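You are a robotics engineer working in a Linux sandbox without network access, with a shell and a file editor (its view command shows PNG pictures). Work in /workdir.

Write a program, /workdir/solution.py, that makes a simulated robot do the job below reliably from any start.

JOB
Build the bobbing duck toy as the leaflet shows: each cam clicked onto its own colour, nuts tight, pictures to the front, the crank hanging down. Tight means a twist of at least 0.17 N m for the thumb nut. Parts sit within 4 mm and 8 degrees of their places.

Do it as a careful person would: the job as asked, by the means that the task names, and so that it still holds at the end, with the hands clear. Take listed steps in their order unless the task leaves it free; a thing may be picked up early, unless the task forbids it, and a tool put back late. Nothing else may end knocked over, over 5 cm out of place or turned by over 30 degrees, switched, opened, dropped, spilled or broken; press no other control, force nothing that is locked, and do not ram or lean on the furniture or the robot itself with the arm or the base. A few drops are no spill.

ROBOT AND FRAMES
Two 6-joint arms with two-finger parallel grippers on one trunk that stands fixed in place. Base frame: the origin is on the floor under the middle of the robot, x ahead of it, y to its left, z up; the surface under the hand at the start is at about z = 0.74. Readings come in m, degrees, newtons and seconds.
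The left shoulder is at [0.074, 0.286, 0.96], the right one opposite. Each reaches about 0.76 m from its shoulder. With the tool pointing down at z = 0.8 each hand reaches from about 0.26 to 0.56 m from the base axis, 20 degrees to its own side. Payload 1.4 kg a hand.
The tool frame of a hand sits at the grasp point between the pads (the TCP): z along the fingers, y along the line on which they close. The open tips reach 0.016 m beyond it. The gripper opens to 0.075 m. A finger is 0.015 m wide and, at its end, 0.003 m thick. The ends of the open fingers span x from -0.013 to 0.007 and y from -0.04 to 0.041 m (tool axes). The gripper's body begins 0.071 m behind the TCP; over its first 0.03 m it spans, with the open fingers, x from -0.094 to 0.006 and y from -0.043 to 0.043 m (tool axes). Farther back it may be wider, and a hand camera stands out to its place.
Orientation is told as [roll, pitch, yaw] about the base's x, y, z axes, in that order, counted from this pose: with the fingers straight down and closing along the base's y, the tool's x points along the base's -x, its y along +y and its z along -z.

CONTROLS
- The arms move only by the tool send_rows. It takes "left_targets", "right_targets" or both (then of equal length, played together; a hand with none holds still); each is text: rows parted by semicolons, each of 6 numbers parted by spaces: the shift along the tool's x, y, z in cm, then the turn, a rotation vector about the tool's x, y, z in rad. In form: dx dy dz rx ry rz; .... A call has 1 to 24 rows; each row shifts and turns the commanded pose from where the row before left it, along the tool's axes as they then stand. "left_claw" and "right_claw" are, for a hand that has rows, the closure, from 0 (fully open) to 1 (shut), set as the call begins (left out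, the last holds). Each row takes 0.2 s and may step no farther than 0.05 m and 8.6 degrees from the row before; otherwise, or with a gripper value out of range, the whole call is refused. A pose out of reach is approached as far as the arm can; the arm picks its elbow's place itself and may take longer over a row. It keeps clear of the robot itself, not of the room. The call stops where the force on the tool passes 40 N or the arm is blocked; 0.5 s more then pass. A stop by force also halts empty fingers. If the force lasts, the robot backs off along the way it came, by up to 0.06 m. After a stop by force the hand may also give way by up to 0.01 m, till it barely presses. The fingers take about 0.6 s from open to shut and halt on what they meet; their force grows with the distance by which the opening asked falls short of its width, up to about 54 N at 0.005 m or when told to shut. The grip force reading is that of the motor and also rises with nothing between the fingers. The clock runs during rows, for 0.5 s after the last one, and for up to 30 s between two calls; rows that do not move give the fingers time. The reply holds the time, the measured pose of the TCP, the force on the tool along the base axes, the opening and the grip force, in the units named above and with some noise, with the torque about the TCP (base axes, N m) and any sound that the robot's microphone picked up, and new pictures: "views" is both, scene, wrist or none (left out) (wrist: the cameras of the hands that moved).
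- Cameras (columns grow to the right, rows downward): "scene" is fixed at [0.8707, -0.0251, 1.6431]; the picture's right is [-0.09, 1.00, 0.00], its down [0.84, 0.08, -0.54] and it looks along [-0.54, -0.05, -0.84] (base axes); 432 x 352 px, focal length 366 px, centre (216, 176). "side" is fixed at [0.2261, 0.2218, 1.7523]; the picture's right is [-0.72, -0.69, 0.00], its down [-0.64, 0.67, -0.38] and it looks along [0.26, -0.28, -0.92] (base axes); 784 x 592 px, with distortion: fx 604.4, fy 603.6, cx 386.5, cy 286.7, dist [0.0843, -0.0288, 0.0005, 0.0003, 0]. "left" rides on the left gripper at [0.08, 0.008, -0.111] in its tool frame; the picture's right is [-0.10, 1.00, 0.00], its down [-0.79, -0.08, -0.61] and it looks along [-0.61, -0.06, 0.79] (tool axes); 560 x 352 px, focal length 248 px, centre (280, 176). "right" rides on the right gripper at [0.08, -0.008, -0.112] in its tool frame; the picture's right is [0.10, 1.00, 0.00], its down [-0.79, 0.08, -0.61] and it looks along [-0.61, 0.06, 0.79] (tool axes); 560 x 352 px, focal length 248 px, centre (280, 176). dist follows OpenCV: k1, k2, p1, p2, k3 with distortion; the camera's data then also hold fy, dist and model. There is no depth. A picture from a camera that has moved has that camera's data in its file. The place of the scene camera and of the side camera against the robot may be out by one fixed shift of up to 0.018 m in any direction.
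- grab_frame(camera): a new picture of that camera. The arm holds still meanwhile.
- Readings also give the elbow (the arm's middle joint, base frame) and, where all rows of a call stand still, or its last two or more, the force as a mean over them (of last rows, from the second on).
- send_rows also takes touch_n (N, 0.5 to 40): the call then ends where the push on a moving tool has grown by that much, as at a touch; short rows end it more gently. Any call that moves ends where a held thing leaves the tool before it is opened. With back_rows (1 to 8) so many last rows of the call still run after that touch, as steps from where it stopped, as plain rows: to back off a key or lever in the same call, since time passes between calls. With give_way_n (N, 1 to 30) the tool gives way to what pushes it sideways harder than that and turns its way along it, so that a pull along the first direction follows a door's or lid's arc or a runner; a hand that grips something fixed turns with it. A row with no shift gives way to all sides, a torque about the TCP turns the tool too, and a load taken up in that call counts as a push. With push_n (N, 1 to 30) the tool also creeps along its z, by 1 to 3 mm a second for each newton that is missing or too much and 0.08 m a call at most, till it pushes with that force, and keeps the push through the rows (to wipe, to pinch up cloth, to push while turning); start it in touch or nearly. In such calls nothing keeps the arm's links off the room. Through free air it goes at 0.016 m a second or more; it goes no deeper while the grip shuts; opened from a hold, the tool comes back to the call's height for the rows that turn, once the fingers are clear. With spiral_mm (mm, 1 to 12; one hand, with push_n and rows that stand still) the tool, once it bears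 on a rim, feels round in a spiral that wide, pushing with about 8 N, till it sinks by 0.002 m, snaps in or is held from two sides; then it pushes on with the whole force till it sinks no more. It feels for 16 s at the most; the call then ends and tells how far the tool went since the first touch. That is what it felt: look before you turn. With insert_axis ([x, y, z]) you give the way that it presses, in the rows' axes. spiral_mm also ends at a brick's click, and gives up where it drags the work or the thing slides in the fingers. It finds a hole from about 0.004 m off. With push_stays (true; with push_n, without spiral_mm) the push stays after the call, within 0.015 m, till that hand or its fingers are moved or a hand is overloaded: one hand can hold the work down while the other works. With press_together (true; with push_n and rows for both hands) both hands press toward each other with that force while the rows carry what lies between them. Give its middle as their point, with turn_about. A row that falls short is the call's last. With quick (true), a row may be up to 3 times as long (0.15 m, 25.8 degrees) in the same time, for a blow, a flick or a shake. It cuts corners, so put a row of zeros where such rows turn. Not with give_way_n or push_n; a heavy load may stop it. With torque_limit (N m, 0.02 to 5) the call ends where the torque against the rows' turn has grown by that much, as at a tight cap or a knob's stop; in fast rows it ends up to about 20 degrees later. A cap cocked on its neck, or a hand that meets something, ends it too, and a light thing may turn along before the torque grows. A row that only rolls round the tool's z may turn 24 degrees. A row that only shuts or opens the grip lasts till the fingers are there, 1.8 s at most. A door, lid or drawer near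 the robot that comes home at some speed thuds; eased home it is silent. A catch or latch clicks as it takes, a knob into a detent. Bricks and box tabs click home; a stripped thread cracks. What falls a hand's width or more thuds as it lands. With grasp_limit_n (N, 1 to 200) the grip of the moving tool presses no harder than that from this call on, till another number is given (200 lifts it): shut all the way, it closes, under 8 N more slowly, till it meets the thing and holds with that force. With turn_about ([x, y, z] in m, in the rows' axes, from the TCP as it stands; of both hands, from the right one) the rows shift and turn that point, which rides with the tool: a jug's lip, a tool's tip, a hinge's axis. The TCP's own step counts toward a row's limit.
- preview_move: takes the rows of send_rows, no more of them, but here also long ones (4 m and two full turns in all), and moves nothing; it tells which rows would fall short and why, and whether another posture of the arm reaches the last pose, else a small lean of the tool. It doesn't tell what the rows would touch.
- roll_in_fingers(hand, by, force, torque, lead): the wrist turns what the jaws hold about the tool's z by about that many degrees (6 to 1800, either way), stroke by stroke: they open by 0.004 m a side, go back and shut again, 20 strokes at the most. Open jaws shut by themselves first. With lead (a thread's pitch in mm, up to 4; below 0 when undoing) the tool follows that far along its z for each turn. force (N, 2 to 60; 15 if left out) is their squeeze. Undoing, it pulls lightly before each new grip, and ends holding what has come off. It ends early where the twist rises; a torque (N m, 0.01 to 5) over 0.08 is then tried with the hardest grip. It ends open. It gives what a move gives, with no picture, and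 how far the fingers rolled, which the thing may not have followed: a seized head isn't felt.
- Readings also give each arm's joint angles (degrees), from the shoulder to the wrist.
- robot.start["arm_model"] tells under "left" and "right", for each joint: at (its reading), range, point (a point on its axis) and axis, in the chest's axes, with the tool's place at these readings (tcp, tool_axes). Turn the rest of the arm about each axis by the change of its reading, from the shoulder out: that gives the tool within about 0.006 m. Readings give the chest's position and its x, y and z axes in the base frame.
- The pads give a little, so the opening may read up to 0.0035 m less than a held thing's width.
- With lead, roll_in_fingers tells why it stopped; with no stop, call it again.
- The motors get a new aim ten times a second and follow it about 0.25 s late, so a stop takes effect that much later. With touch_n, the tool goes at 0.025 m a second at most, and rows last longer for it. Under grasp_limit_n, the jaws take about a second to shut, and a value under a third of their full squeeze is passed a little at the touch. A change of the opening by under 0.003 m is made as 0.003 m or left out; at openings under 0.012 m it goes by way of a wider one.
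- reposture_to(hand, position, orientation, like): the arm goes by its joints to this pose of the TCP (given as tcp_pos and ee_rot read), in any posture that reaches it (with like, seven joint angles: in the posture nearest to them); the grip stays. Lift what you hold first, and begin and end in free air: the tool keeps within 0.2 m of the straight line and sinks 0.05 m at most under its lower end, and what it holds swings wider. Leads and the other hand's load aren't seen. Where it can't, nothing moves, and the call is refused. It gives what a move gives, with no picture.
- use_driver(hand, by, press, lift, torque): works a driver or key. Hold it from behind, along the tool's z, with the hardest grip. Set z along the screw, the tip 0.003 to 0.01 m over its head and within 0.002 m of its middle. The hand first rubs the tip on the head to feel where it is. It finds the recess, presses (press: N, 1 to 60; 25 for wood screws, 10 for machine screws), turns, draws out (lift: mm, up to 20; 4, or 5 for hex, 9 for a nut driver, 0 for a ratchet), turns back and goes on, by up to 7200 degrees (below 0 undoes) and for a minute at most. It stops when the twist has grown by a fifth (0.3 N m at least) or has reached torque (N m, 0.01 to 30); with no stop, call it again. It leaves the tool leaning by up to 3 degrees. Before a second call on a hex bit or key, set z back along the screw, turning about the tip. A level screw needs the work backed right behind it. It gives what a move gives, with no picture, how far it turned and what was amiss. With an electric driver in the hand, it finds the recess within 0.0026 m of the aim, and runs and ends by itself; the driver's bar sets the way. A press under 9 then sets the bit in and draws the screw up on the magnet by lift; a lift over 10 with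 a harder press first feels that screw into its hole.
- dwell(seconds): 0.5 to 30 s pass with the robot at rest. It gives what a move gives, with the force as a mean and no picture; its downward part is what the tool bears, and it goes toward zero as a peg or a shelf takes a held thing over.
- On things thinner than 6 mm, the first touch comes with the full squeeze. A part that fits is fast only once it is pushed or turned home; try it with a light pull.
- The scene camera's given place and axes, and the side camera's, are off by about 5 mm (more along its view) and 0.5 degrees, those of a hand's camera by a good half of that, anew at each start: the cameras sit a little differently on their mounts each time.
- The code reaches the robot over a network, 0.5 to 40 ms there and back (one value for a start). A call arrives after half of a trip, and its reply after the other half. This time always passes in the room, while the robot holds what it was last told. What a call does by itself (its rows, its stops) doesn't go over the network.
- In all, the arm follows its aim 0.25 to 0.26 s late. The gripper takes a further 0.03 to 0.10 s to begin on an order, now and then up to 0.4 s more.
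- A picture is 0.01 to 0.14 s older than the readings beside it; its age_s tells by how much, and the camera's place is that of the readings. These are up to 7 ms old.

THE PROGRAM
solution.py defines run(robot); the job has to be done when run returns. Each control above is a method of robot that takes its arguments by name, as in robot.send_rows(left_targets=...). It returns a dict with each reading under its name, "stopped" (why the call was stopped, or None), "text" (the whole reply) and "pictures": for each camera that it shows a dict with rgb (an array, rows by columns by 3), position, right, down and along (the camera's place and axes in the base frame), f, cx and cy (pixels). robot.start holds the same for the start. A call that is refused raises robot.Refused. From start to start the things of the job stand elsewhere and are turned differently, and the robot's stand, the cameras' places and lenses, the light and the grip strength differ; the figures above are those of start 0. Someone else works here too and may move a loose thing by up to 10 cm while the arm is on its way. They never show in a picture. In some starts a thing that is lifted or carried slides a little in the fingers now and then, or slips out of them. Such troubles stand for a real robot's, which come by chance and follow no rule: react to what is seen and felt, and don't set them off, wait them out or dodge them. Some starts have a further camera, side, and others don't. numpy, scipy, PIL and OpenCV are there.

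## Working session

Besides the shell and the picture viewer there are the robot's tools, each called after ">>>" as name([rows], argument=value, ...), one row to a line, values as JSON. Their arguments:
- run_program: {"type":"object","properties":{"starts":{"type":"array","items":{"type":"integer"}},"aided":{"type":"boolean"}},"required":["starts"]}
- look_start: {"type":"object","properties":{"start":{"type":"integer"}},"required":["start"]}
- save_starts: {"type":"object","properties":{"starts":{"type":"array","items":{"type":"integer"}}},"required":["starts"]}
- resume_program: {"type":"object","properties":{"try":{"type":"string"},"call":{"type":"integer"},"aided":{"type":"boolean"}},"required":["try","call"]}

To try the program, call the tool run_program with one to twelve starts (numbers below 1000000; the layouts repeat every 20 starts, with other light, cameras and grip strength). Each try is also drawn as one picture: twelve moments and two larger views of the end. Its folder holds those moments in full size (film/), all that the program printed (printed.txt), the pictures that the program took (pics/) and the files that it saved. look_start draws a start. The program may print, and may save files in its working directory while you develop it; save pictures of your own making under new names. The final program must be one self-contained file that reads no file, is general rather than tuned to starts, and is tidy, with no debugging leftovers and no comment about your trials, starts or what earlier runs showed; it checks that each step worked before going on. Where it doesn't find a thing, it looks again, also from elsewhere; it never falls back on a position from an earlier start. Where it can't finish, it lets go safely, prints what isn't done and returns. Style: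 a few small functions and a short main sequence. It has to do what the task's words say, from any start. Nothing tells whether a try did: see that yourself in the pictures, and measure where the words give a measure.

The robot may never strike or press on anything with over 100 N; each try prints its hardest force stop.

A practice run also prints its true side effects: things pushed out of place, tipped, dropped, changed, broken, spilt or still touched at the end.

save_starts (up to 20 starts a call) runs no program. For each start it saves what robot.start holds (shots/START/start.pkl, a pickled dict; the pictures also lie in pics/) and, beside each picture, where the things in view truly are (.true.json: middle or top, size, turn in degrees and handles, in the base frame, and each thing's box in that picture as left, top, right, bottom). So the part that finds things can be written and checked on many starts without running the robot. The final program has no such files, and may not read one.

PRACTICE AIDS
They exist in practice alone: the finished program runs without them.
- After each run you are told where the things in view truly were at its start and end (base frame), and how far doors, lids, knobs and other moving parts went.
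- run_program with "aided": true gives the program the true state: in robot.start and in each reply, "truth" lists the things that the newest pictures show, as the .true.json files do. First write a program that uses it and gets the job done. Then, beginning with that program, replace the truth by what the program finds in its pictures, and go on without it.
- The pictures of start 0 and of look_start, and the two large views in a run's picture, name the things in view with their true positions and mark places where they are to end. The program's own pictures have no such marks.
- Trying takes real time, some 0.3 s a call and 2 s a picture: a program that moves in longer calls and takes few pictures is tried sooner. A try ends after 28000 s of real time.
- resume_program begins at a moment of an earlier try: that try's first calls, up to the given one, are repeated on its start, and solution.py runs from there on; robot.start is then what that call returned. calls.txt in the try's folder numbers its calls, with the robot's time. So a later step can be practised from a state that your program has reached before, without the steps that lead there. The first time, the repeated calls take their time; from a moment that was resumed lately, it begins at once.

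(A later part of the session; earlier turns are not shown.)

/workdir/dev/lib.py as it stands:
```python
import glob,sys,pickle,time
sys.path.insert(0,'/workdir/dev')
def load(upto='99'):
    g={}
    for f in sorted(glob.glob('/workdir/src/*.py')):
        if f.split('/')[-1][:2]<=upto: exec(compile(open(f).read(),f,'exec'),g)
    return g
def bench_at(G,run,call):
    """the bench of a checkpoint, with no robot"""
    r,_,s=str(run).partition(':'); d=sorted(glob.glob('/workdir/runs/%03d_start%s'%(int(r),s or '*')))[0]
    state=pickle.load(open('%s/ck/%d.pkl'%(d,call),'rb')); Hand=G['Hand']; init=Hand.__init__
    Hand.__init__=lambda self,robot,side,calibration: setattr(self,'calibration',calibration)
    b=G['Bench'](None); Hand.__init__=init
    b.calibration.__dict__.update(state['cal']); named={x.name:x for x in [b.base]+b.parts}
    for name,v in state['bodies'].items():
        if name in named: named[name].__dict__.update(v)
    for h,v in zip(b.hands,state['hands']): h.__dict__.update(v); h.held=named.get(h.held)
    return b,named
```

```bash
cd /workdir; cat src/70_handling.py src/90_main.py
```

```text
# ------------------------------------------------------------------ handling

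HOVER, HOME, ROOMY_DECK = 2.5, 1.8, -114
PECKS = np.array([(0, 0), (0, 0), (1.3, 0), (-1.3, 0), (0, 0.9), (0, -0.9), (2.6, 0), (-2.6, 0), (0, 0), (1.3, 1.3), (-1.3, -1.3),
                  (1.3, -1.3), (-1.3, 1.3), (3.9, 0), (-3.9, 0), (0, 2), (0, -2), (2.6, 2), (-2.6, -2), (2.6, -2), (-2.6, 2)])
ENTRIES = {"shaft": 8, "cam": 6.5, **dict.fromkeys(CARDS, 4)}
PUSHES = {"cam": (3, 6), "nut": (4,), "cheek": (8, 15, 22), "duck": (4, 8, 15), **dict.fromkeys(CARDS, (2,))}


def approach(bench, hand, target, watch, gap):
    """Comes to within a gap of a target, which may shift with each look."""
    way = bench.come_near(hand, target())
    length = np.linalg.norm(way)
    watch(bench.look(hand))
    hand.settle(shifted(target(), way), within=2.5, tries=3)
    for left in [length / 2] * int(length > 50) + [min(gap, length)]:
        hand.line(shifted(target(), way * left / max(length, 1)), 8)
        watch(bench.look(hand))


def close_in(hand, target):
    """Settles the open fingers round something that they are to grip."""
    for tries in (3, 1, 1, 1):
        hand.settle(target, within=1.1, tries=tries)
        if np.linalg.norm(hand.miss(target, PAD)[0]) < 3.5:
            return
    raise Trouble(f"the {hand.side} hand did not get to its grip")


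def watch_over(bench, view, part):
    """Makes sure, where a part is in sight, that it lies as it was thought to."""
    if part.mounted:
        bench.find_in_play(view, part)
    elif view.shows([part], 25) and not bench.confirm(view, part):
        if bench.search(view, part):
            del part.vain_tries[-1:]
        else:
            part.lose()
        raise Trouble(f"the {part.name} is not where it was")


def grip(bench, part, plan):
    """Shuts the fingers on a part; the try counts as vain until they hold it."""
    hand = plan.hand
    part.vain_tries.append(part.pose @ plan.grasp)
    hand.set_opening(plan.opening)
    approach(bench, hand, lambda: part.pose @ plan.grasp, lambda view: watch_over(bench, view, part), 5)
    hand.line(part.pose @ plan.grasp, 3)
    close_in(hand, part.pose @ plan.grasp)
    hand.set_opening(0)
    if not max(plan.width - 4.5, 0.3) < hand.width < plan.width + 2:
        hand.set_opening(plan.opening)
        part.lose()
        raise Trouble(f"the {part.name} was missed")
    hand.hold(part, plan.grasp)


def take(bench, part, plan):
    grip(bench, part, plan)
    plan.hand.line(shifted(plan.hand.tool(), 22 * Z), 5)


def is_hemmed_in(bench, deck):
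    """Whether the deck lies too near the robot's stand or the toy to be gripped."""
    askew = deck.pose[0, 3] - ROOMY_DECK
    return 7 < abs(askew) and askew < 30 and not Planner(bench, deck).rate_taking(deck.pose).any()


def draw_out(bench, deck):
    """Drags the deck by a fingertip in its far slot to midway between the robot's stand and the toy."""
    leanings = [turn(Y, 20) @ turn(Z, heading) @ POINTING_DOWN for heading in (90, -90)]
    tips = [TIP + 8.5 * np.sign(leaning[0, 1]) * Y for leaning in leanings]
    touches = [(pose((19, 0, DECK_TOP - DECK_BOTTOM), leaning) @ pose(-tip), tip) for leaning, tip in zip(leanings, tips)]
    hand, (touch, tip) = max(itertools.product(bench.hands, touches), key=lambda pair: pair[0].leeway(deck.pose @ pair[1][0]))
    hand.set_opening(14)
    approach(bench, hand, lambda: deck.pose @ touch, lambda view: watch_over(bench, view, deck), 5)
    hand.settle(deck.pose @ touch @ pose(-3 * Z), tip)
    hand.line(deck.pose @ touch @ pose(5 * Z), 2)
    start, way = hand.tool(), (ROOMY_DECK - deck.pose[0, 3]) * X
    end = shifted(start, way)
    hand.line(end, 3, weight=2)
    for pull in range(1, 8):
        if hand.miss(end, tip)[0][0] * np.sign(way[0]) > 4:
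            hand.push(end, pull * np.sign(way) - 2 * Z, tip)
    hand.relax()
    deck.pose = shifted(deck.pose, -hand.miss(start, tip)[0][0] * X)
    hand.line(hand.tool() @ pose(-40 * Z), 6)
    bench.search(bench.look(hand), deck)


def press(hand, place, force, rocking=(0, 0, 0)):
    """Pushes the held part on its way into a place, and tells how far it still has to go."""
    part, tip = hand.held, inverse(hand.grasp)[:3, 3]
    way = -place.body.pose[:3, 2]
    target = pose(part.pose[:3, 3] + way * np.clip(place.height(part), 0, 8), place.pose()[:3, :3])
    hand.push(nudged(target, np.r_[0, 0, 0, np.radians(rocking)]) @ hand.grasp, force * way, tip)
    return place.height(part)


def within_reach(hand, place, relief):
    """Whether the hand has reach and room to lower its part into a place."""
    tools = [place.pose(height) @ hand.grasp for height in (place.depth + HOVER, max(place.depth - 12, 0))]
    return all(hand.leeway(tool) > 0 and relief.clearance(apply(tool, gripper_cloud(round(hand.width)))) > 0 for tool in tools)


def tilted_seat(bench, hand, place):
    """A cam's seat as the cam comes at it: tilted, so that one foot finds the side of the seat first."""
    relief, angle = bench.relief(hand.held), bench.shaft_angle(place.body)
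    tilts = np.array([10, -10, -16, 16, 22, 28]) * (-1 if angle > -8 else 1)
    for tilt in (*tilts, -angle):
        offset = pose(rotation=turn(Y, tilt)) @ pose(-(0.5 * np.sign(tilt) + 0.087 * tilt) * X)
        seat = Place(Body("seat", None, place.body.pose @ offset), place.offset, place.depth)
        if within_reach(hand, seat, relief):
            break
    return seat


def hook_on(bench, hand, seat, place, aside):
    """Lowers a tilted cam until both feet are past the top of its seat, and rights it as far as the hand can."""
    hand.line(seat.pose(place.depth - 9.4, aside) @ hand.grasp, 0.8)
    if seat.height(hand.held) > place.depth - 4:
        return False
    relief = bench.relief(hand.held)
    for angle in np.linspace(bench.shaft_angle(place.body), bench.shaft_angle(seat.body), 5):
        bench.turn_shaft(place.body, angle)
        if within_reach(hand, place, relief):
            break
    hand.line(place.pose(place.depth - 12.4, aside) @ hand.grasp, 1.2)
    return True


def slide_in(hand, place, aside):
    """Lowers the held part from over its place, and pushes it home if it has entered."""
    part = hand.held
    entered = max(place.depth - ENTRIES.get(part.kind, 5.5), HOME)
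    if place.height(part) > entered:
        hand.line(place.pose(entered - 2, aside) @ hand.grasp, 3)
    if place.height(part) > entered and press(hand, place, 2) > entered:
        return not place.depth
    height, before = place.height(part), np.inf
    while height > HOME and before - height > 4:
        hand.line(place.pose(max(height - 14, -3), aside) @ hand.grasp, 3)
        height, before = place.height(part), height
    for force in PUSHES.get(part.kind, (4, 8)):
        for rocking in ((0, 0, 0), (0, 1.5, 0), (0, -1.5, 0), (1.5, 0, 0), (-1.5, 0, 0)):
            if press(hand, place, force, rocking) < HOME:
                return True
    return part.kind in CARDS


def put(bench, hand, place):
    """Brings the held part to a place and into it, feeling round for the way in."""
    onto_shaft, planned = hand.held.kind == "cam" and place.depth > 0, place.pose()

    def watch(view):
        if onto_shaft:
            bench.find_shaft(view, place.body)
        elif isinstance(place.body, Part):
            bench.find_in_play(view, place.body)
        if np.linalg.norm(difference(planned, place.pose())[:3]) > 9:
            raise Trouble("the toy has shifted")

    def entry():
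        return tilted_seat(bench, hand, place) if onto_shaft else place

    def over(aside=(0, 0)):
        return entry().pose(place.depth + HOVER + 0.6 * onto_shaft, aside) @ hand.grasp

    approach(bench, hand, over, watch, 1)
    across = (inverse(place.body.pose) @ hand.tool())[:2, 1]
    for peck in PECKS @ [(across[1], -across[0]), across] / np.linalg.norm(across):
        aside = peck * ((0.2, 0.6) if onto_shaft else 1)
        hand.settle(over(aside), inverse(hand.grasp)[:3, 3])
        if (not onto_shaft or hook_on(bench, hand, entry(), place, aside)) and slide_in(hand, place, aside):
            return
        hand.line(shifted(hand.tool(), hand.held.pose[:3, 2] * (place.depth + HOVER + 1.5 - place.height(hand.held))), 3)
        watch(bench.look(hand))
    hand.vain_puts += 1
    raise Trouble(f"the {hand.held.name} does not go in")


def let_go(bench, hand):
    """Opens the fingers and draws back."""
    hand.relax()
    hand.held = None
    hand.set_opening(hand.width + 1 + PARTING)
    hand.line(bench.way_out(hand, hand.tool(), bench.relief()), 6)
# ------------------------------------------------------------- main sequence

SURVEY = [(x, side * y, 0) for side in (-1, 1)
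          for x, y in ((-140, 270), (-50, 270), (-140, 170), (-140, 340), (-60, 350), (0, 120), (-100, 20), (10, 0), (60, 270))]
FAILURES = (Trouble, np.linalg.LinAlgError)


def views(bench, points, headings=(0,), leans=(5, 25), offset=(50, 0, 130)):
    """Views of one point after another, each by the nearer hand that reaches over it."""
    for point, heading in itertools.product(points, headings):
        across = apply(bench.calibration.kit, point)[1]
        for lean, hand in itertools.product(leans, sorted(bench.hands, key=lambda hand: -SIDE[hand.side] * across)):
            tool = pose(point, turn(Z, heading) @ turn(Y, -lean)) @ pose(offset, POINTING_DOWN)
            if hand.leeway(tool) > 0 and hand.allowed(tool, hand.cloud()) and not hand.held:
                bench.come_near(hand, tool)
                yield bench.look(hand)
                break


def close_views(bench, part, headings=(0, 40, -40)):
    return views(bench, [apply(part.pose, part.middle)], headings, (25, 10, 40), (10, 0, 90))


def find(bench, parts):
    """Looks for parts where they were last seen, and then all over the mat."""
    hints = [part.last_seen[:3, 3] * (1, 1, 0) for part in parts if part.last_seen is not None]
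    headings = np.roll((-60, 0, 60), -sum(part.losses for part in parts))
    for view in itertools.chain(views(bench, hints, headings), views(bench, SURVEY)):
        for part in sorted(parts, key=lambda part: part.kind == "nut"):
            if part.pose is None:
                bench.search(view, part)
        if all(part.pose is not None for part in parts):
            return True
    return False


def examine(bench, part):
    """Searches for a loose part anew in a view of its broad side, where its outline tells how it lies."""
    for _ in range(3):
        facing = part.pose[:3, :3] @ part.broad_side
        headings = sorted(range(-90, 91, 15), key=lambda heading: abs(heading) / 200 - abs(facing @ turn(Z, heading) @ X))
        view = next(close_views(bench, part, headings), None)
        if not view or not bench.search(view, part) or abs(facing @ part.pose[:3, :3] @ part.broad_side) > 0.85:
            return


def check_mounted(bench, part, hand=None):
    """Counts a part as mounted if a view bears that out; otherwise it is where it was last seen, or lost.

    The first view is from where the hand is, unless that would see a card edge on.
    """
    part.mounted, astray = True, None
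    part.pose = part.pose if part.kind == "nut" else part.home()
    for view in itertools.chain([bench.look(hand)] if hand and part.kind not in CARDS else [], close_views(bench, part)):
        if part.kind == "cam":
            bench.find_shaft(view, part.parent)
        expected = part.pose
        if bench.confirm(view, part, SLACK.get(part.kind, SETTLED), level(part, DISTURBED)):
            if part.is_home():
                part.pose = part.pose if part.kind in ("shaft", "nut") else expected
                return
            part.pose, astray = expected, part.pose
    part.lose()
    part.pose = astray


def prepare(bench, part):
    """Makes sure how a part lies, or else, as a hand hides it while holding the part, how what it is to sit on leans."""
    if part.parent in bench.parts and part.kind != "cam":
        bench.centre(part.parent)
        if bench.holder(part):
            any(bench.find_in_play(view, part.parent) for view in close_views(bench, part.parent))
    if part.is_loose() and not bench.holder(part):
        examine(bench, part)
    for _ in range(3):
        if part.kind == "deck" and not bench.holder(part) and is_hemmed_in(bench, part):
            draw_out(bench, part)


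def recover(bench, part):
    """Finds a lost part, which may after all be in its place."""
    if not find(bench, [part]):
        raise Trouble(f"the {part.name} was not found")
    part.mounted = part.is_home() and (part.tight or part.kind != "cam")


def mount(bench, part):
    """Takes the next step in getting a part into its place."""
    (recover if part.pose is None else check_mounted if part.mounted else carry)(bench, part)


def carry(bench, part):
    """Moves a part into its place, or to a spot from which it can be taken there."""
    prepare(bench, part)
    plan = Planner(bench, part).plan()
    hand, place = plan.hand, plan.place
    if not hand.held:
        take(bench, part, plan)
    put(bench, hand, place)
    if plan.last and part.kind == "cam":
        snap_on(bench, hand, place)
    if plan.last and part.kind == "duck":
        straighten(bench, hand, place)
    let_go(bench, hand)
    if plan.last:
        check_mounted(bench, part, hand)
    else:
        part.pose = place.pose() if place.depth else settled(part, part.pose)


def persevere(robot, step, done, tries):
    """Repeats a step, each time from what is known by then, until it is done."""
    for _ in range(tries):
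        try:
            step()
        except (*FAILURES, robot.Refused) as trouble:
            print(f"Trying again: {trouble}.")
        else:
            if done():
                return True
    return False


def get_bearings(bench):
    left, right = bench.hands
    for hand, other in ((left, right), (right, left)):
        bench.park(other)
        bench.find_kit(hand)
    find(bench, [part for part in bench.parts if part.pose is None])


def clear_hands(bench):
    for hand in bench.hands:
        if hand.held:
            (let_go if hand.held.mounted else set_down)(bench, hand)
        bench.park(hand)


def set_down(bench, hand):
    """Lowers what a hand holds onto a free spot of the mat, however it hangs, and lets it go."""
    part, relief = hand.held, bench.relief(hand.held)
    points = apply(hand.tool(), hand.cloud())
    shifts = [np.r_[spot, 1] - np.r_[part.pose[:2, 3], points[:, 2].min()] for spot in relief.free_spots()]
    shift = max(shifts, key=lambda shift: (hand.leeway(shifted(hand.tool(), shift)) > 0, relief.clearance(points + shift + 14 * Z)))
    target = shifted(hand.tool(), shift)
    bench.come_near(hand, target)
    hand.line(target, 4, touch_n=8)
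    let_go(bench, hand)
    part.lose()


def run(robot):
    bench = Bench(robot)
    shaft = next(part for part in bench.parts if part.kind == "shaft")
    going = persevere(robot, lambda: get_bearings(bench), lambda: True, 3)
    for part in bench.parts:
        if going and part.kind == "deck":
            persevere(robot, lambda: hang_crank(bench, shaft, 3), lambda: True, 2)
        going = going and persevere(robot, lambda: mount(bench, part), lambda: part.mounted, 16)
        if part.kind == "nut":
            going = going and persevere(robot, lambda: tighten(bench, part), lambda: part.tight, 5)
    hanging = going and persevere(robot, lambda: hang_crank(bench, shaft, 5), lambda: True, 2)
    for duck in (part for part in bench.parts if going and part.kind == "duck"):
        persevere(robot, lambda: true_up(bench, duck) if duck.mounted else mount(bench, duck), lambda: duck.tight, 4)
    persevere(robot, lambda: clear_hands(bench), lambda: True, 3)
    undone = [part.name for part in bench.parts if not part.mounted or part.kind == "nut" and not part.tight] + ["the hanging crank"] * (not hanging)
    print("Not done: " + ", ".join(undone) if undone else "The toy is built.")
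```

```bash
cd /workdir; cat src/60_bench.py src/50_planning.py
```

```text
# --------------------------------------------------------------------- bench

ON_THE_MAT = covariance((1.5, 1.5, 0.1), (0.05, 0.05, 0.6))
PUSHED = 100 * ON_THE_MAT
RESTING = covariance((1.5, 1.5, 0.1), (0.25, 0.25, 3))
DISTURBED = covariance((5, 5, 1.5), (4, 4, 10))
SHOVED = covariance((12, 12, 0.1), (0.25, 0.25, 8))
HELD = covariance((0.5, 0.25, 0.5), (0.4, 0.8, 0.4))
ROLLED = covariance(0, (0, 1.5, 0))
SLIPPED = covariance((3, 0.3, 3), (0.7, 8, 0.7))
SETTLED = covariance(0.6, (1.5, 2, 1))
SLACK = {"deck": covariance((0.6, 0.6, 0.1), (0.05, 0.2, 0.3)), "nut": covariance((0.5, 0.5, 1.5), (1, 1, 5)),
         "rod": about(pose(28 * Z), covariance(0.3, 2)), "duck": about(pose(-38 * Z), covariance(0.4, 2))}
LEANING = about(pose(7 * Z), covariance((0.3, 0.3, 0.1), 1.5))
LOST = covariance(8, (3.5, 3.5, 2))


def greenness(rgb):
    rgb = np.asarray(rgb, np.float32)
    return np.clip(np.log((rgb[..., 1] + 10) / (rgb[..., 0] + 10)) / 0.2, -1, 1)


def best_of(scored, otherwise):
    return max(scored, key=lambda pair: pair[0], default=(0, otherwise))[1]


def upper_hull(heights, steepest):
    """The lowest curve that lies over all the heights, bends only downwards and is nowhere too steep."""
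    index = np.arange(len(heights))
    hull = (heights - steepest * np.abs(index[:, None] - index)).max(1)
    for i, j in itertools.combinations(index, 2):
        hull[i:j + 1] = np.maximum(hull[i:j + 1], np.interp(index[i:j + 1], (i, j), (hull[i], hull[j])))
    return hull


class Bench:
    """The two hands and what is known of the things before them."""

    def __init__(self, robot):
        self.calibration = Calibration()
        self.hands = left, right = [Hand(robot, side, self.calibration) for side in SIDE]
        left.partner, right.partner = right, left
        self.mat = Body("mat", Shape().box(np.mean(MAT_X), 0, np.ptp(MAT_X), np.ptp(MAT_Y), TABLE_TOP, 0, "mat"), np.eye(4))
        self.racks = Body("racks", racks_shape(), np.eye(4))
        self.leaflet = Body("leaflet", Shape().box(300, 0, 180, 500, 0, 80, "card").box(315, 0, 150, 500, 80, 320, "card"), np.eye(4))
        self.base = Body("base", base_shape(), np.eye(4))
        self.parts = kit_parts(self.base)

    def bodies(self):
        return [self.mat, self.racks, self.base] + [part for part in self.parts if part.pose is not None]

    def stand(self, shape):
        return Body("stand", shape, inverse(self.calibration.kit))

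    def relief(self, *without):
        return Relief([body for body in self.bodies() + [self.leaflet, self.stand(SHELF)] if body not in without])

    def mounted(self):
        return [part for part in self.parts if part.mounted]

    def holder(self, part):
        return next((hand for hand in self.hands if hand.held is part), None)

    def riders(self, body):
        return [rider for part in self.mounted() if part.parent is body for rider in (part, *self.riders(part))]

    def move(self, body, place):
        change = place @ inverse(body.pose)
        for mover in (body, *self.riders(body)):
            mover.pose = change @ mover.pose

    def shaft_angle(self, shaft):
        return np.degrees(rotvec(inverse(self.base.pose) @ shaft.pose)[1])

    def turn_shaft(self, shaft, degrees):
        self.move(shaft, pose(shaft.pose[:3, 3], self.base.pose[:3, :3] @ turn(Y, degrees)))

    # Looking

    def photo(self, hand):
        hand.send([hand.aim], views="wrist")
        return Photo(hand.reply["pictures"][hand.side], hand.tool() @ hand.mount)

    def fit_mount(self, hand, photo):
        """Finds from the fingers in a photo how the camera sits on the hand."""
        gripper = hand.bodies()
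        before, guess = photo.pose, Guess(photo, hand.mount_spread)
        if View(photo, self.bodies() + gripper).fit([guess], gripper[1:], 0.6, 3):
            hand.mount, hand.mount_spread = hand.mount @ inverse(before) @ photo.pose, guess.doubt * 4
        photo.pose = hand.tool() @ hand.mount

    def landmarks(self, view):
        """What tells where the toy stands: its base, with the deck where little of the base shows."""
        for bodies in ([self.base], [self.base] + [part for part in self.mounted() if part.kind == "deck"]):
            if view.shows(bodies, 45):
                return bodies
        return []

    def orient(self, hand, photo, lost=False):
        """Finds from a photo where the hand and the toy are: searches ever more widely, and at last asks for less."""
        gripper = hand.bodies()
        view = View(photo, [*self.bodies(), self.stand(STAND), *gripper])
        riders, toy = [photo, *gripper[1:]] + ([hand.held] if hand.held else []), self.landmarks(view)
        near = self.calibration.tool_spread(hand.side, hand.joints)
        far = about(pose(hand.tool()[2, 3] * Z), LOST)
        searches = [(near, ON_THE_MAT, 0.72, 2), (near, PUSHED, 0.72, 4), (far, ON_THE_MAT, 0.72, 12), (near, ON_THE_MAT, 0.55, 2)]
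        for tool_spread, base_spread, least, tries in searches[2:3] if lost else searches:
            guesses = [Guess(gripper[0], tool_spread, riders), Guess(self.base, base_spread, self.mounted())]
            if view.fit(guesses if toy else guesses[:1], [self.mat, self.racks, *toy], least, tries):
                self.calibration.update(hand.side, hand.joints, gripper[0].pose, guesses[0].doubt)
                if toy and view.share(*toy) < 0.7:
                    view.fit([Guess(self.base, PUSHED, self.mounted())], toy, view.share(*toy) + 0.2, 6)
                return view
        raise Trouble(f"the {hand.side} camera does not make out the kit")

    def look(self, hand):
        view = self.orient(hand, self.photo(hand))
        if hand.held:
            self.check_grasp(hand, view)
        return view

    def check_grasp(self, hand, view):
        """Finds the held part between the fingers, where it may have slid."""
        part, pads = hand.held, hand.first_grasp @ pose(PAD)
        part.pose = kept = hand.tool() @ inverse(hand.first_grasp)
        guess = Guess(part, about(pads, HELD) + ROLLED * (part.kind in ("cam", "shaft", "deck")))
        if view.shows([part], 15) and not (view.fit([guess], [part], 0.6) and guess.surprise() < 6):
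            if not self.find_slip(hand, view) and likeness(view.drawing, part) < 0.7:
                self.find_swing(hand, view)
            if view.apart(part, kept) > 2.5:
                hand.grasp = hand.first_grasp = inverse(part.pose) @ hand.tool()
                raise Trouble(f"the {part.name} has slid in the fingers")
            part.pose = kept
        hand.grasp = inverse(part.pose) @ hand.tool()

    def find_slip(self, hand, view):
        """Finds a part that has slid out along the fingers, or has turned a little between the pads."""
        part, found = hand.held, []
        least = np.clip(view.share(part) + 0.1, 0.6, 0.7)
        for slide, spread, tries in [(slide, 2 * HELD, 1) for slide in range(2, 15, 2)] + [(0, SLIPPED, 8)]:
            part.pose = hand.tool() @ pose(slide * Z) @ inverse(hand.first_grasp)
            if view.fit([Guess(part, about(hand.first_grasp @ pose(PAD), spread))], [part], least, tries):
                found.append((view.found[part].sum() - 0.5 * len(view.found[part]), part.pose))
        part.pose = best_of(found, part.pose)
        return bool(found)

    def find_swing(self, hand, view):
        """Finds a part that has swung round between the pads."""
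        part, found = hand.held, []
        for angle in range(0, 360, 15):
            grasp = hand.first_grasp @ tilted(PAD, angle)
            part.pose = hand.tool() @ inverse(grasp)
            if view.fit([Guess(part, about(grasp @ pose(PAD), 2 * SLIPPED))], [part], 0.55, 2):
                found.append((view.share(part) + 0.3 * likeness(view.drawing, part), part.pose))
        if all(score < 0.75 for score, _ in found):
            raise Trouble(f"the {part.name} is not seen between the fingers")
        part.pose = best_of(found, None)

    def confirm(self, view, part, *spreads):
        """Fits a part to a view, over a wider spread if that does clearly better; false if it is not about there."""
        least = 0.6
        for spread in spreads or (LEANING if part.kind == "rod" and not part.is_loose() else level(part, RESTING), level(part, DISTURBED)):
            guess = Guess(part, spread, self.riders(part))
            before = guess.state()
            if least < 0.9 and view.fit([guess], [part], least, 3) and likeness(view.drawing, part) > 0.4:
                least = view.share(part) + 0.12
            else:
                guess.restore(before)
        return least > 0.6

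    def centre(self, part):
        self.move(part, part.parent.pose @ part.homes()[0])

    def find_in_play(self, view, part):
        """Finds a mounted part within its play about where it belongs."""
        before = part.pose
        self.centre(part)
        found = view.fit([Guess(part, SLACK[part.kind], self.riders(part))], [part], 0.55, 3)
        if not found:
            self.move(part, before)
        return found

    def find_turn(self, view, shaft):
        """Finds how far the shaft has turned in its bearings, by the edges that turn with it."""
        angles, scores = np.arange(-42, 43, 3), []
        for angle in angles:
            self.turn_shaft(shaft, angle)
            view.redraw()
            sets = [Edges(view.drawing, body, 1, 1.5) for body in (shaft, *self.riders(shaft))]
            response = np.concatenate([edges.response[np.abs(edges.slopes(shaft.pose)[:, 4]) > 3, 2] for edges in sets])
            scores.append((response / (response + 15) - 0.3).sum() - abs(angle) / 20)
        weights = np.exp((scores - np.max(scores)) / 1.5) * (np.abs(angles - angles[np.argmax(scores)]) < 7)
        angle = np.average(angles, weights=weights)
        self.turn_shaft(shaft, angle)
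        return angle

    def find_shaft(self, view, shaft):
        self.confirm(view, shaft, covariance((0.4, 0.8, 0.1), (0.05, 5, 0.2)))
        self.find_turn(view, shaft)
        self.confirm(view, shaft, covariance((0.3, 0.6, 0.1), (0.05, 2, 0.2)))

    def candidates(self, view, part):
        """Poses from which a part may be found in a view, each with its spread and the least that must show of it.

        The deck is too large and too pale to be sighted by its colours, so it is tried all round where it was.
        """
        places = [place for matches in sightings(view.drawing, part) for _, place in matches] + [part.pose, part.rack]
        places += [part.home()] if part.parent in (self.base, *self.mounted()) else []
        last = part.last_seen if part.pose is None else part.pose
        shifts = itertools.product(range(-90, 91, 30), range(-90, 91, 30), [0]) if part.kind == "deck" else []
        return ([(place, 4 * RESTING, 10) for place in places if place is not None]
                + [(shifted(settled(part, last), shift), SHOVED, 150) for shift in shifts])

    def search(self, view, part):
        """Looks all over a view for a part; what lay where it was thought to be is forgotten if it is found."""
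        before, others = part.pose, [body for body in view.bodies if body is not part]
        view.redraw(others)
        found = []
        for part.pose, spread, least in self.candidates(view, part):
            view.redraw(others + [part])
            if view.shows([part], least) and view.fit([Guess(part, level(part, spread))], [part], 0.65) and likeness(view.drawing, part) > 0.5:
                found.append((view.share(part) + 0.3 * face_likeness(view.drawing, part) + 0.05 * (part.pose[2, 2] > 0.9), part.pose))
        part.pose = best_of(found, before)
        view.redraw(others + [part] * (part.pose is not None))
        return bool(found)

    def match_mat(self, hand, photo):
        """Moves a photo's pose over the table to where the green of the mat matches best."""
        cell = 4
        spots = np.moveaxis(np.mgrid[-400:400:cell, -600:600:cell, 0:1], 0, -1)[:, :, 0]
        pixels = photo.project(spots)
        seen = (apply(inverse(photo.pose), spots)[..., 2] > NEAR) & (np.abs(pixels - photo.centre) < photo.centre).all(-1)
        ground = greenness(photo.colours(pixels)) * seen * (Drawing(photo, hand.bodies()).face_at(pixels) == 0)
        plan = np.full(MAP_SIZE, -1, np.float32)
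        for _, outline, paint in upward_faces(self.bodies()):
            cv2.fillPoly(plan, [outline], float(greenness(PAINTS[paint])), shift=4)
        plan = plan[::cell, ::cell]
        plan[np.abs(spots[..., 0] + 10) > 200] = plan[np.abs(spots[..., 1]) > 430] = 0
        padded = np.pad(ground.astype(np.float32), 60)
        matches = []
        for yaw in range(-30, 31, 2):
            turned = cv2.warpAffine(plan, cv2.getRotationMatrix2D((150, 100), yaw, 1), plan.shape[::-1])
            _, score, _, (j, i) = cv2.minMaxLoc(cv2.matchTemplate(padded, turned, cv2.TM_CCORR))
            matches.append((score, (i - 60) * cell, (j - 60) * cell, yaw))
        _, x, y, yaw = max(matches)
        return pose((x, y, 0), turn(Z, yaw))

    def find_kit(self, hand):
        """Finds the kit in this hand's camera, from one place after another."""
        for x, y in ((320, 150), (300, 60), (340, 250), (280, 200)):
            place = pose((x, y * SIDE[hand.side], 950), turn(Y, -8) @ POINTING_DOWN)
            hand.follow(joint_steps(hand.joints, joints_for(hand.side, place)))
            photo = self.photo(hand)
            self.fit_mount(hand, photo)
            tool = inverse(self.match_mat(hand, photo)) @ hand.tool()
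            self.calibration.update(hand.side, hand.joints, tool, self.calibration.tool_spread(hand.side, hand.joints) * 0.9)
            photo.pose = hand.tool() @ hand.mount
            with contextlib.suppress(Trouble):
                return self.orient(hand, photo, lost=True)
        raise Trouble("the kit was not found")

    # Moving

    def way_out(self, hand, tool, relief):
        """The nearest pose with room all round, along a straight way that never gets tighter."""
        points = apply(tool, hand.cloud())
        first = relief.clearance(points)
        best, shift = (first, 0), np.zeros(3)
        for direction in WAYS_OUT:
            room = first
            for distance in range(5, 200, 5):
                cost = distance * (1 if direction is Z else 1.6)
                before, room = room, relief.clearance(points + distance * direction)
                if (ROOMY, -cost) <= best or room < before or hand.leeway(shifted(tool, distance * direction)) < -1:
                    break
                if (room, -cost) > best:
                    best, shift = (room, -cost), distance * direction
        return shifted(tool, shift)

    def way_over(self, hand, start, end, relief):
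        """Joint angles that lead up from the start, over everything in between, and down to the end."""
        route = [start] + joint_steps(start, end, 1.5)
        lifts = np.zeros(len(route))
        for _ in range(6):
            path = [raised(hand.side, joints, lift) for joints, lift in zip(route, lifts)]
            short = [relief.shortfall(apply(self.calibration.tool(hand.side, joints), hand.cloud()), ROOMY) for joints in path]
            if max(short) < 1:
                break
            lifts = upper_hull(lifts + np.maximum(short, 0), 10)
        rise, sink = ([raised(hand.side, route[k], lift) for lift in np.arange(0, lifts[k], 15)] for k in (0, -1))
        return rise + path + sink[::-1], (len(rise), len(rise) + len(path) - 1)

    def travel(self, hand, joints, relief):
        """Moves out of where the hand is, and over everything to the joint angles."""
        out = self.way_out(hand, hand.tool(), relief)
        leaving = [hand.joints] + [hand.joints_at(tool) for tool in between(hand.tool(), out, 8)]
        path, corners = self.way_over(hand, leaving[-1], joints, relief)
        corners = [len(leaving) + i for i in (0, *corners)]
        hand.sag = hand.sag / 2
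        if not hand.follow(thinned(hand.side, leaving + path, corners)):
            raise Trouble(f"the {hand.side} arm was stopped: {hand.reply['stopped'] or 'out of reach'}")
        if not hand.in_step:
            hand.take_up_command()

    def come_near(self, hand, target):
        """Brings a hand to the nearest roomy place by a target, and tells where that lies from the target."""
        for other in self.hands:
            if other is not hand:
                self.park(other)
        relief = self.relief(hand.held)
        roomy = self.way_out(hand, target, relief)
        self.travel(hand, hand.joints_at(roomy), relief)
        return (roomy - target)[:3, 3]

    def park(self, hand):
        rest = joints_for(hand.side, pose((300, 420 * SIDE[hand.side], 990), turn(Y, -10) @ POINTING_DOWN))
        if np.abs(hand.joints - rest).max() > 0.1:
            self.travel(hand, rest, self.relief(hand.held))
# ------------------------------------------------------------------ planning

MAP_CORNER, MAP_SIZE = np.array([-400, -600]), (800, 1200)
MARGINS = (0, 1, 2, 3, 5, 7, 10, 14)
ROOMY = MARGINS[-1]
WAYS_OUT = [Z] + [turn(Z, heading) @ turn(Y, lean) @ Z for lean in (25, 50) for heading in range(0, 360, 45)]


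@functools.lru_cache(maxsize=None)
def gripper_cloud(opening):
    fingers = [cloud_of(FINGERS[side]) + side * opening / 2 * Y for side in FINGERS]
    return np.concatenate(fingers + [PALM.cloud(7), WRIST.cloud(9)])


def upward_faces(bodies):
    """The faces that look up, from the lowest to the highest: height, outline on the map and paint."""
    faces = []
    for body in bodies:
        corners = apply(body.pose, body.shape.corners)
        for i in np.flatnonzero(body.shape.normals @ body.pose[2, :3] > 0.05):
            loop = corners[body.shape.loops[i][0]]
            outline = np.round((loop[:, :2] - MAP_CORNER)[:, ::-1] * 16).astype(np.int32)
            faces.append((loop[:, 2].max(), outline, body.shape.paints[i]))
    return sorted(faces, key=lambda face: face[0])


class Relief:
    """The height of whatever stands on the table, to keep a hand that comes from above clear of it."""

    def __init__(self, bodies):
        heights = np.full(MAP_SIZE, TABLE_TOP, np.float32)
        for height, outline, _ in upward_faces(bodies):
            cv2.fillPoly(heights, [outline], float(height), shift=4)
        self.layers = {margin: cv2.dilate(heights, cv2.getStructuringElement(cv2.MORPH_ELLIPSE, (2 * margin + 1,) * 2))
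                       + margin for margin in MARGINS}

    def free_spots(self):
        """The middles of the widest free patches of the mat."""
        x, y = np.indices(MAP_SIZE) + MAP_CORNER[:, None, None]
        room = cv2.distanceTransform((self.layers[0] <= 0).astype(np.uint8), cv2.DIST_L2, 5)
        room *= (MAT_X[0] + 35 < x) & (x < MAT_X[1] - 35) & (MAT_Y[0] + 35 < y) & (y < MAT_Y[1] - 35)
        for _ in range(8):
            widest = room.argmax()
            yield x.flat[widest], y.flat[widest]
            room *= np.hypot(x - x.flat[widest], y - y.flat[widest]) > 80

    def cells(self, points):
        return np.ravel_multi_index(np.round(points[:, :2] - MAP_CORNER).astype(int).T, MAP_SIZE, mode="clip")

    def shortfall(self, points, margin):
        """How much higher the points would have to be to keep that margin."""
        return (self.layers[margin].take(self.cells(points)) - points[:, 2]).max()

    def clearance(self, points):
        if points[:, 2].min() < 0.6:
            return -1
        cells = self.cells(points)
        return max(itertools.takewhile(lambda margin: (self.layers[margin].take(cells) <= points[:, 2]).all(), MARGINS), default=-1)
```

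```bash
cd /workdir; cat src/65_plans.py; cat dev/lk.py; ls runs/051_start136 runs/051_start136/ck | head -80
```

```text
# --------------------------------------------------------------------- plans

PARTING = 5.0
ANGLES = range(0, 360, 5)
LEANS = (0, 1, -1, 2, -2)
SLACKS = (0, 1, 2.5)


def opening_for(width):
    return min(width + 14, 66)


class Place:
    """Where a part is to be put: a pose that rides on a body, and how far the part slides in there."""

    def __init__(self, body, offset, depth, merit=1.0):
        self.body, self.offset, self.depth, self.merit = body, offset, depth, merit

    def pose(self, height=0.0, aside=(0, 0)):
        return self.body.pose @ pose((*aside, height)) @ self.offset

    def height(self, part):
        return (inverse(self.body.pose) @ part.pose)[2, 3] - self.offset[2, 3]


def goals(part):
    """Where a part is let go: cards before the toy are only set in, leaning away from it, and nuts on their thread."""
    if part.kind in ("bulrush", "frog"):
        return [Place(part.parent, part.goal @ pose(height * Z) @ tilted(-TAB * Z, -lean), TAB - height, merit)
                for height, lean, merit in ((6, 3, 1.0), (8, 7, 0.8), (10, 10, 0.5))]
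    short = THREAD * (part.kind == "nut")
    return [Place(part.parent, shifted(home, short * Z), part.depth - short) for home in part.homes()]


class Plan:
    """One move of a part: the hand, its pose on the part, how wide it shuts and opens, the place, and if that is the goal."""

    def __init__(self, hand, grasp, width, opening, place, last):
        self.hand, self.grasp, self.width, self.opening, self.place, self.last = hand, grasp, width, opening, place, last


def rings(part, grips):
    """For each grip and either way round: a grasp to turn about its closing line, width, opening, cost and merit."""
    for (rank, (point, closing, width)), sign in itertools.product(enumerate(grips + part.makeshift), (1, -1)):
        across = sign * np.array(closing, float)
        along = (across * across[2] - Z) / np.linalg.norm(across * across[2] - Z)
        pads = pose(point, np.c_[np.cross(across, along), across, along])
        x, y, z = apply(inverse(pads), cloud_of(part.shape)).T
        opening = opening_for(max(width, 2 * np.abs(y[np.hypot(x, z) < 25]).max()))
        yield pads @ pose(-PAD), width, opening, 2 * min(rank, 3) * (part.kind != "nut"), 1 if rank < len(grips) else 0.3


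class Planner:
    """Rates all the ways in which either hand can hold a part, and finds a way for it to its goal."""

    def __init__(self, bench, part, grips=None):
        self.bench, self.part, self.holder, self.slack = bench, part, bench.holder(part), 0
        self.surroundings = bench.relief(part, bench.mat)
        grasps = [(grasp @ tilted(PAD, angle) @ pose(-shallow * Z), width, opening, cost + 1.5 * shallow, merit)
                  for grasp, width, opening, cost, merit in rings(part, grips or part.grips)
                  for shallow in ((0,) if part.kind == "deck" else (0, 3.5)) for angle in ANGLES]
        if self.holder:
            width = self.holder.held_width + 1
            merit = min(grasps, key=lambda grasp: abs(grasp[1] - width))[-1]
            grasps[:0] = [(self.holder.grasp @ tilted(PAD, angle), width, opening_for(width), 0, merit) for angle in ANGLES]
        self.grasps, self.widths, self.openings, self.costs, self.merits = (np.array(column) for column in zip(*grasps))

    def rate(self, place, openings, rise, least_room=1, most_lean=63):
        """For each hand and grasp, how much reach and room there is with the part in a pose: from nought to one."""
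        tools = place @ self.grasps
        leeway = np.min([[hand.leeway(shifted(tools, lift * Z)) for hand in self.bench.hands] for lift in (0, rise)], axis=0)
        lean = np.degrees(np.arccos(-tools[:, 2, 2].clip(-1, 1)))
        possible = (leeway > -self.slack) & (lean < most_lean)
        room, least_room = np.zeros(possible.shape), max(least_room - self.slack, 0)
        for i in np.flatnonzero(possible.any(0)):
            points = gripper_cloud(round(openings[i]))
            room[:, i] = self.surroundings.clearance(apply(tools[i], points))
            if room[0, i] >= least_room and (self.bench.calibration.kit @ tools[i])[0, 3] < SHELF_FRONT + 200:
                possible[:, i] &= [hand.allowed(tools[i], points, self.slack) for hand in self.bench.hands]
        rating = 20 + leeway.clip(-3, 8) + 7.5 * np.sqrt(room.clip(0, 5) / 5) + 0.15 * room - 0.06 * lean - self.costs
        return rating / 38 * self.merits * (possible & (room >= least_room))

    def rate_taking(self, place, least_room=1):
        return self.rate(place, self.openings, 25, least_room)

    def rate_putting(self, place):
        if not place.depth:
            return self.rate(place.pose(), self.widths + PARTING, 8, 3)
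        rating = self.rate(place.pose(), self.widths + PARTING, place.depth + 8, most_lean=35 if self.part.kind == "cam" else 63)
        for tilt in (-20, -10, 10) if self.part.kind == "cam" else ():
            entering = place.body.pose @ pose(rotation=turn(Y, tilt)) @ pose((place.depth - 10) * Z) @ place.offset
            rating *= np.where(self.rate(entering, self.widths, 15) > 0, 1, 0.6)
        return rating * place.merit * (self.merits == 1)

    def rate_dropping(self, place):
        """As for putting, but a stout part may also be let go leaning a little: ratings for each of its leans."""
        ratings = self.rate_putting(place).reshape(2, -1, len(ANGLES))
        leans = LEANS if self.part.kind in ("cam", "duck", "nut") else LEANS[:1]
        return np.array([np.roll(ratings, -steps, 2).reshape(2, -1) * 0.7 ** abs(steps) for steps in leans])

    def leaning(self, place, hand, i):
        """A place on the mat, leaning as far as a grasp needs it to."""
        level = i - i % len(ANGLES) + (i + LEANS[self.rate_dropping(place)[:, hand, i].argmax()]) % len(ANGLES)
        offset = place.offset @ self.grasps[level] @ inverse(self.grasps[i])
        return Place(place.body, shifted(offset, -apply(offset, self.part.shape.corners)[:, 2].min() * Z), 0)

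    def mat_stops(self):
        """The places on the mat where the part could be put down no less upright than it is, and squarely if that will do."""
        rests = [rest for rest in resting_poses(self.part) if rest[2, 2] > self.part.pose[2, 2] - 0.7
                 and (abs(rest[2, 2] - round(rest[2, 2])) < 0.002 or self.slack == SLACKS[-1])]
        for spot, rest, yaw in itertools.product(self.surroundings.free_spots(), rests, range(0, 360, 30)):
            place = Place(self.bench.mat, pose((*spot, 0), turn(Z, yaw)) @ rest, 0)
            if self.surroundings.clearance(apply(place.pose(), cloud_of(self.part.shape)) * (1, 1, 0) + 14 * Z) >= ROOMY:
                yield place

    def stops(self):
        """Where the part could be taken anew: a cheek in the other one's slot; what came in a rack on the mat only if need be."""
        twins = [twin for twin in self.bench.parts if twin.kind == self.part.kind == "cheek" and twin is not self.part]
        places = [place for twin in twins if not twin.mounted for place in goals(twin)]
        places += self.mat_stops() if self.part.is_loose() or self.slack == SLACKS[-1] else []
        return [(place, self.rate_taking(place.pose(), 3), self.rate_dropping(place).max(0)) for place in places]

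    def rate_starting(self):
        """How well each hand can have the part in each grasp to begin with, for each of its symmetries."""
        if self.holder:
            starts = np.zeros((1, 2, len(self.grasps)))
            starts[0, self.bench.hands.index(self.holder), 0] = 1
            return starts
        poses = np.array([self.part.pose @ symmetry for symmetry in self.part.symmetries])
        starts = np.array([self.rate_taking(place) for place in poses])
        for tool in self.part.vain_tries:
            alike = np.einsum("snij,ij->sn", (poses[:, None] @ self.grasps)[..., :3, :3], tool[:3, :3]) > 2.7
            starts *= np.where(alike, 0.5, 1)[:, None]
        return starts

    def first_move(self):
        """The first move of the shortest way to the goal, if any; a loose part that will not go in is to be taken anew."""
        fewest = int(self.holder is not None and self.holder.vain_puts > 1 and self.part.is_loose())
        starts, ends, stops = self.rate_starting(), [(place, self.rate_putting(place)) for place in goals(self.part)], None
        for count in range(5):
            if count:
                stops = stops or self.stops()
                onward = np.max([rating for _, rating in ends], axis=0)
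                ends = [(place, putting * (taking * onward).max()) for place, taking, putting in stops] or ends
            ratings = np.array([starts.max(0) * rating for _, rating in ends])
            if ratings.max() > 0 and count >= fewest:
                end, hand, i = np.unravel_index(ratings.argmax(), ratings.shape)
                self.part.pose = self.part.pose @ self.part.symmetries[starts[:, hand, i].argmax()]
                place = ends[end][0] if ends[end][0].depth else self.leaning(ends[end][0], hand, i)
                return Plan(self.bench.hands[hand], self.grasps[i], self.widths[i], self.openings[i], place, count == 0)
        return None

    def plan(self):
        """Makes do with ever less room and reach until there is a way."""
        for self.slack in SLACKS:
            if plan := self.first_move():
                return plan
        if not self.holder and self.part.is_loose():
            self.part.lose()
        raise Trouble(f"no way was found to carry the {self.part.name}")
"""lk.py RUN N [x0 y0 x1 y1 scale] : zoom of a look with the fitted model's edge points"""
from lib import *; from view import *; import glob
G=load(); globals().update(G)
np.set_printoptions(precision=2,suppress=True,linewidth=200)
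def rdir(run):
    r,_,s=str(run).partition(':'); return sorted(glob.glob('/workdir/runs/%03d_start%s'%(int(r),s or '*')))[0]
def rd(run,n): return pickle.load(open(rdir(run)+'/look/%03d.pkl'%n,'rb'))
def world(d,key='after'):
    base=Body('base',base_shape()); B={p.name:p for p in kit_parts(base)}
    B['mat']=Body('mat',Shape().box(np.mean(MAT_X),0,np.ptp(MAT_X),np.ptp(MAT_Y),-3,0,'mat')); B['racks']=Body('racks',racks_shape()); B['base']=base
    for k,b in B.items(): b.pose=d[key].get(k)
    B={k:b for k,b in B.items() if b.pose is not None}
    ph=Photo(dict(rgb=d['rgb'],f=d.get('f',248.),cx=280,cy=176),d['camera_after' if key=='after' else 'camera']); tool=ph.pose@inverse(d['mount'])
    B['palm']=Body('palm',PALM,tool)
    for s,sh in FINGERS.items(): B['finger %d'%s]=Body('finger %d'%s,sh,tool@pose(s*d['width']/2*Y))
    return ph,B
def show(ph,B,box,s,names=None,gamma=1,dots=True):
    im=zoom(ph.rgb,*box,s,0,gamma)
    if dots:
        D=Drawing(ph,list(B.values()))
        for k,b in B.items():
            if names and k not in names or k in('mat','palm'): continue
            e=Edges(D,b,3,2.5)
            if len(e.points):
                for p,ok in zip(e.pixels,e.found()): cv2.circle(im,tuple(int(v) for v in np.round(((p+.5-box[:2])*s-.5)*8)),8,(255,0,255) if ok else (0,0,255),-1,cv2.LINE_AA,3)
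    return im
def box_of(ph,body,pad=12):
    p=ph.project(apply(body.pose,body.shape.corners)); lo=np.maximum(p.min(0)-pad,0); hi=np.minimum(p.max(0)+pad,(560,352)); return tuple(int(v) for v in (*lo,*hi))
if __name__=='__main__':
    ims=[]
    for a in sys.argv[2].split(','):
        d=rd(sys.argv[1],int(a)); ph,B=world(d)
        if len(sys.argv)>5: box=tuple(map(int,sys.argv[3:7])); s=float(sys.argv[7])
        else: box=box_of(ph,B[sys.argv[3] if len(sys.argv)>3 else d['subjects'][0][0]],16); s=min(500/(box[2]-box[0]),500/(box[3]-box[1]))
        ims+=[show(ph,B,box,s)] if ',' in sys.argv[2] else [show(ph,B,box,s,dots=False),show(ph,B,box,s)]
    cv2.imwrite('/workdir/tmp/a.png',grid(ims,min(len(ims),3)))
runs/051_start136:
calls.txt
ck
film
film.png
log.txt
look
pics
printed.txt
sends.pkl
solution.py

runs/051_start136/ck:
10.pkl
133.pkl
143.pkl
145.pkl
176.pkl
208.pkl
234.pkl
263.pkl
383.pkl
389.pkl
39.pkl
402.pkl
438.pkl
564.pkl
589.pkl
615.pkl
644.pkl
65.pkl
677.pkl
705.pkl
728.pkl
752.pkl
770.pkl
777.pkl
780.pkl
782.pkl
784.pkl
786.pkl
788.pkl
790.pkl
792.pkl
794.pkl
796.pkl
798.pkl
800.pkl
802.pkl
804.pkl
94.pkl
```

```bash
cd /workdir/dev; python3 lk.py 51:136 134,135,136,138,139,140 180 100 400 352 1.8
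```

```text
(no output)
```

View /workdir/tmp/a.png

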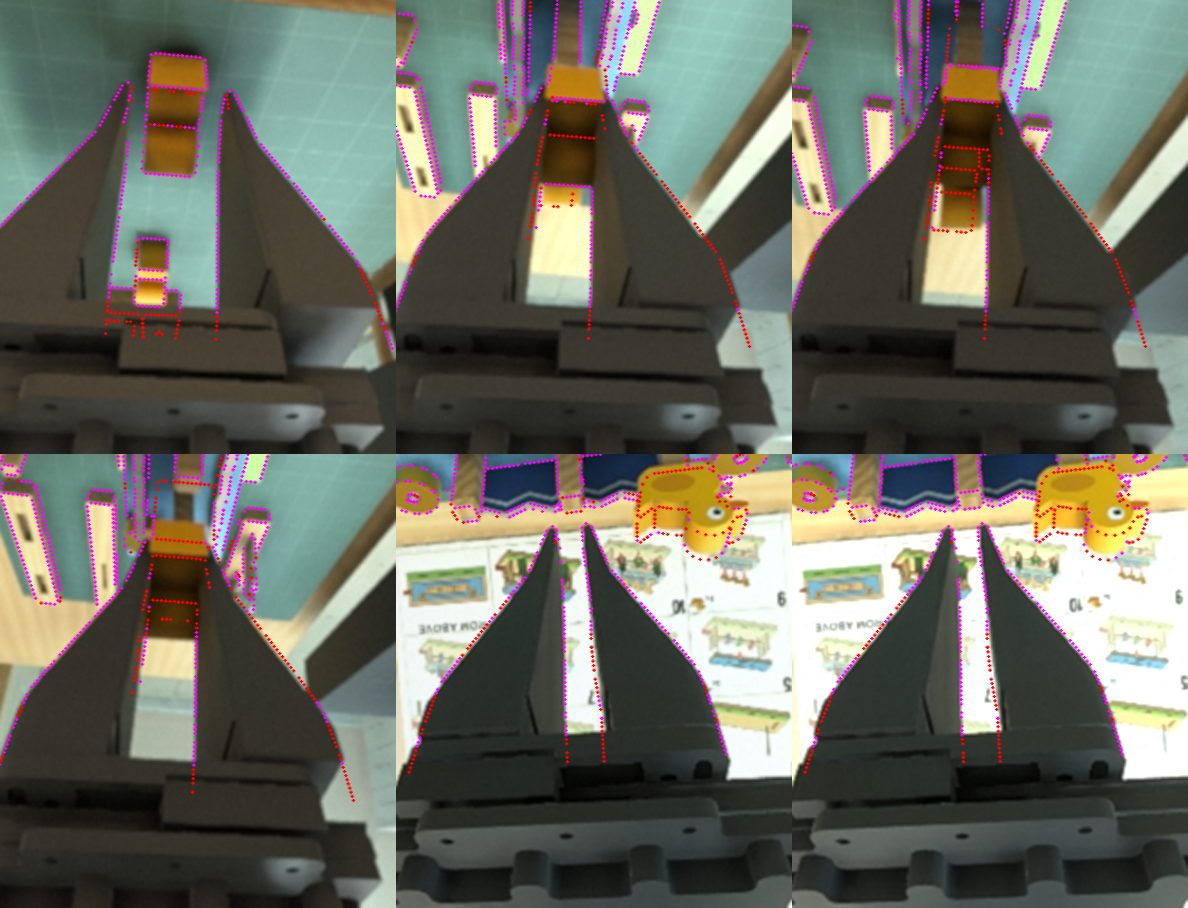

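```bash
cd /workdir; grep -H "TROUBLE.*\(slid\|not seen between\|left the\|dropped\)" runs/04[0-9]*/log.txt runs/05*/log.txt | cut -c1-140; cat src/30_vision.py | sed -n 55,103p
```

```text
runs/043_start47/log.txt:[23 62] TROUBLE the right cheek has slid in the fingers
runs/043_start47/log.txt:[393 717] TROUBLE the right nut has slid in the fingers
runs/043_start48/log.txt:[783 1365] TROUBLE the blue cam's duck has slid in the fingers
runs/043_start55/log.txt:[930 1587] TROUBLE the card frog has slid in the fingers
runs/044_start62/log.txt:[428 870] TROUBLE the red cam's duck has slid in the fingers
runs/045_start102/log.txt:[217 380] TROUBLE the pond deck has slid in the fingers
runs/045_start105/log.txt:[733 1346] TROUBLE the blue cam's duck has slid in the fingers
runs/045_start105/log.txt:[787 1514] TROUBLE the blue cam's duck has slid in the fingers
runs/045_start109/log.txt:[116 195] TROUBLE the crank shaft has slid in the fingers
runs/050_start114/log.txt:[81 140] TROUBLE the left cheek has slid in the fingers
runs/050_start114/log.txt:[545 615] TROUBLE the left cheek has slid in the fingers
runs/050_start117/log.txt:[735 1324] TROUBLE the blue cam's duck has slid in the fingers
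runs/051_start120/log.txt:[730 1313] TROUBLE the blue cam's duck has slid in the fingers
runs/051_start120/log.txt:[740 1344] TROUBLE the blue cam's duck has slid in the fingers
runs/051_start136/log.txt:[770 1478] TROUBLE the green cam's duck has slid in the fingers
runs/051_start136/log.txt:[777 1505] TROUBLE the green cam's duck has slid in the fingers

class Drawing:
    """What a photo should show: the face and the body at every pixel."""

    def __init__(self, photo, bodies):
        self.photo = photo
        self.nearness = np.zeros((HEIGHT, WIDTH), np.float32)
        self.face = np.zeros((HEIGHT, WIDTH), np.int32)
        planes, colours, names, paints = [np.zeros(3)], [PAINTS["table"]], [""], ["table"]
        for body in bodies:
            shape, local = body.shape, inverse(photo.pose) @ body.pose
            corners, normals = apply(local, shape.corners), shape.normals @ local[:3, :3].T
            offsets = (normals * corners[[loops[0][0] for loops in shape.loops]]).sum(1)
            light = 0.62 + 0.38 * (shape.normals @ body.pose[2, :3]).clip(-0.3, 1)
            for i in np.flatnonzero(offsets < -1e-3):
                plane = normals[i] / offsets[i]
                if self.fill([clipped(corners[loop]) for loop in shape.loops[i]], plane, len(planes)):
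                    planes.append(plane)
                    colours.append(np.multiply(PAINTS[shape.paints[i]], light[i]))
                    names.append(body.name)
                    paints.append(shape.paints[i])
        self.planes, self.colours = np.array(planes), np.array(colours, float)
        self.names, self.paints = np.array(names), np.array(paints)

    def fill(self, loops, plane, number):
        loops = [self.photo.pixels(loop) for loop in loops if len(loop) > 2]
        if not loops:
            return False
        left, top = np.maximum(np.floor(loops[0].min(0)), 0).astype(int)
        right, bottom = np.minimum(np.ceil(loops[0].max(0)) + 1, (WIDTH, HEIGHT)).astype(int)
        if right <= left or bottom <= top:
            return False
        inside = np.zeros((bottom - top, right - left), np.uint8)
        cv2.fillPoly(inside, [np.round((loop - (left, top)) * 16).astype(np.int32) for loop in loops], 1, shift=4)
        u = (np.arange(left, right) - self.photo.centre[0]) / self.photo.focal
        v = (np.arange(top, bottom) - self.photo.centre[1]) / self.photo.focal
        nearness = np.minimum(plane[0] * u + (plane[1] * v + plane[2])[:, None], 1 / NEAR)
        window = np.s_[top:bottom, left:right]
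        nearer = (inside > 0) & (nearness > self.nearness[window])
        self.nearness[window][nearer] = nearness[nearer]
        self.face[window][nearer] = number
        return True

    def face_at(self, pixels):
        u, v = np.moveaxis(np.round(pixels).astype(int), -1, 0)
        return self.face[v.clip(0, HEIGHT - 1), u.clip(0, WIDTH - 1)]

    def mask(self, *names):
        return np.isin(self.names, names)[self.face]
```

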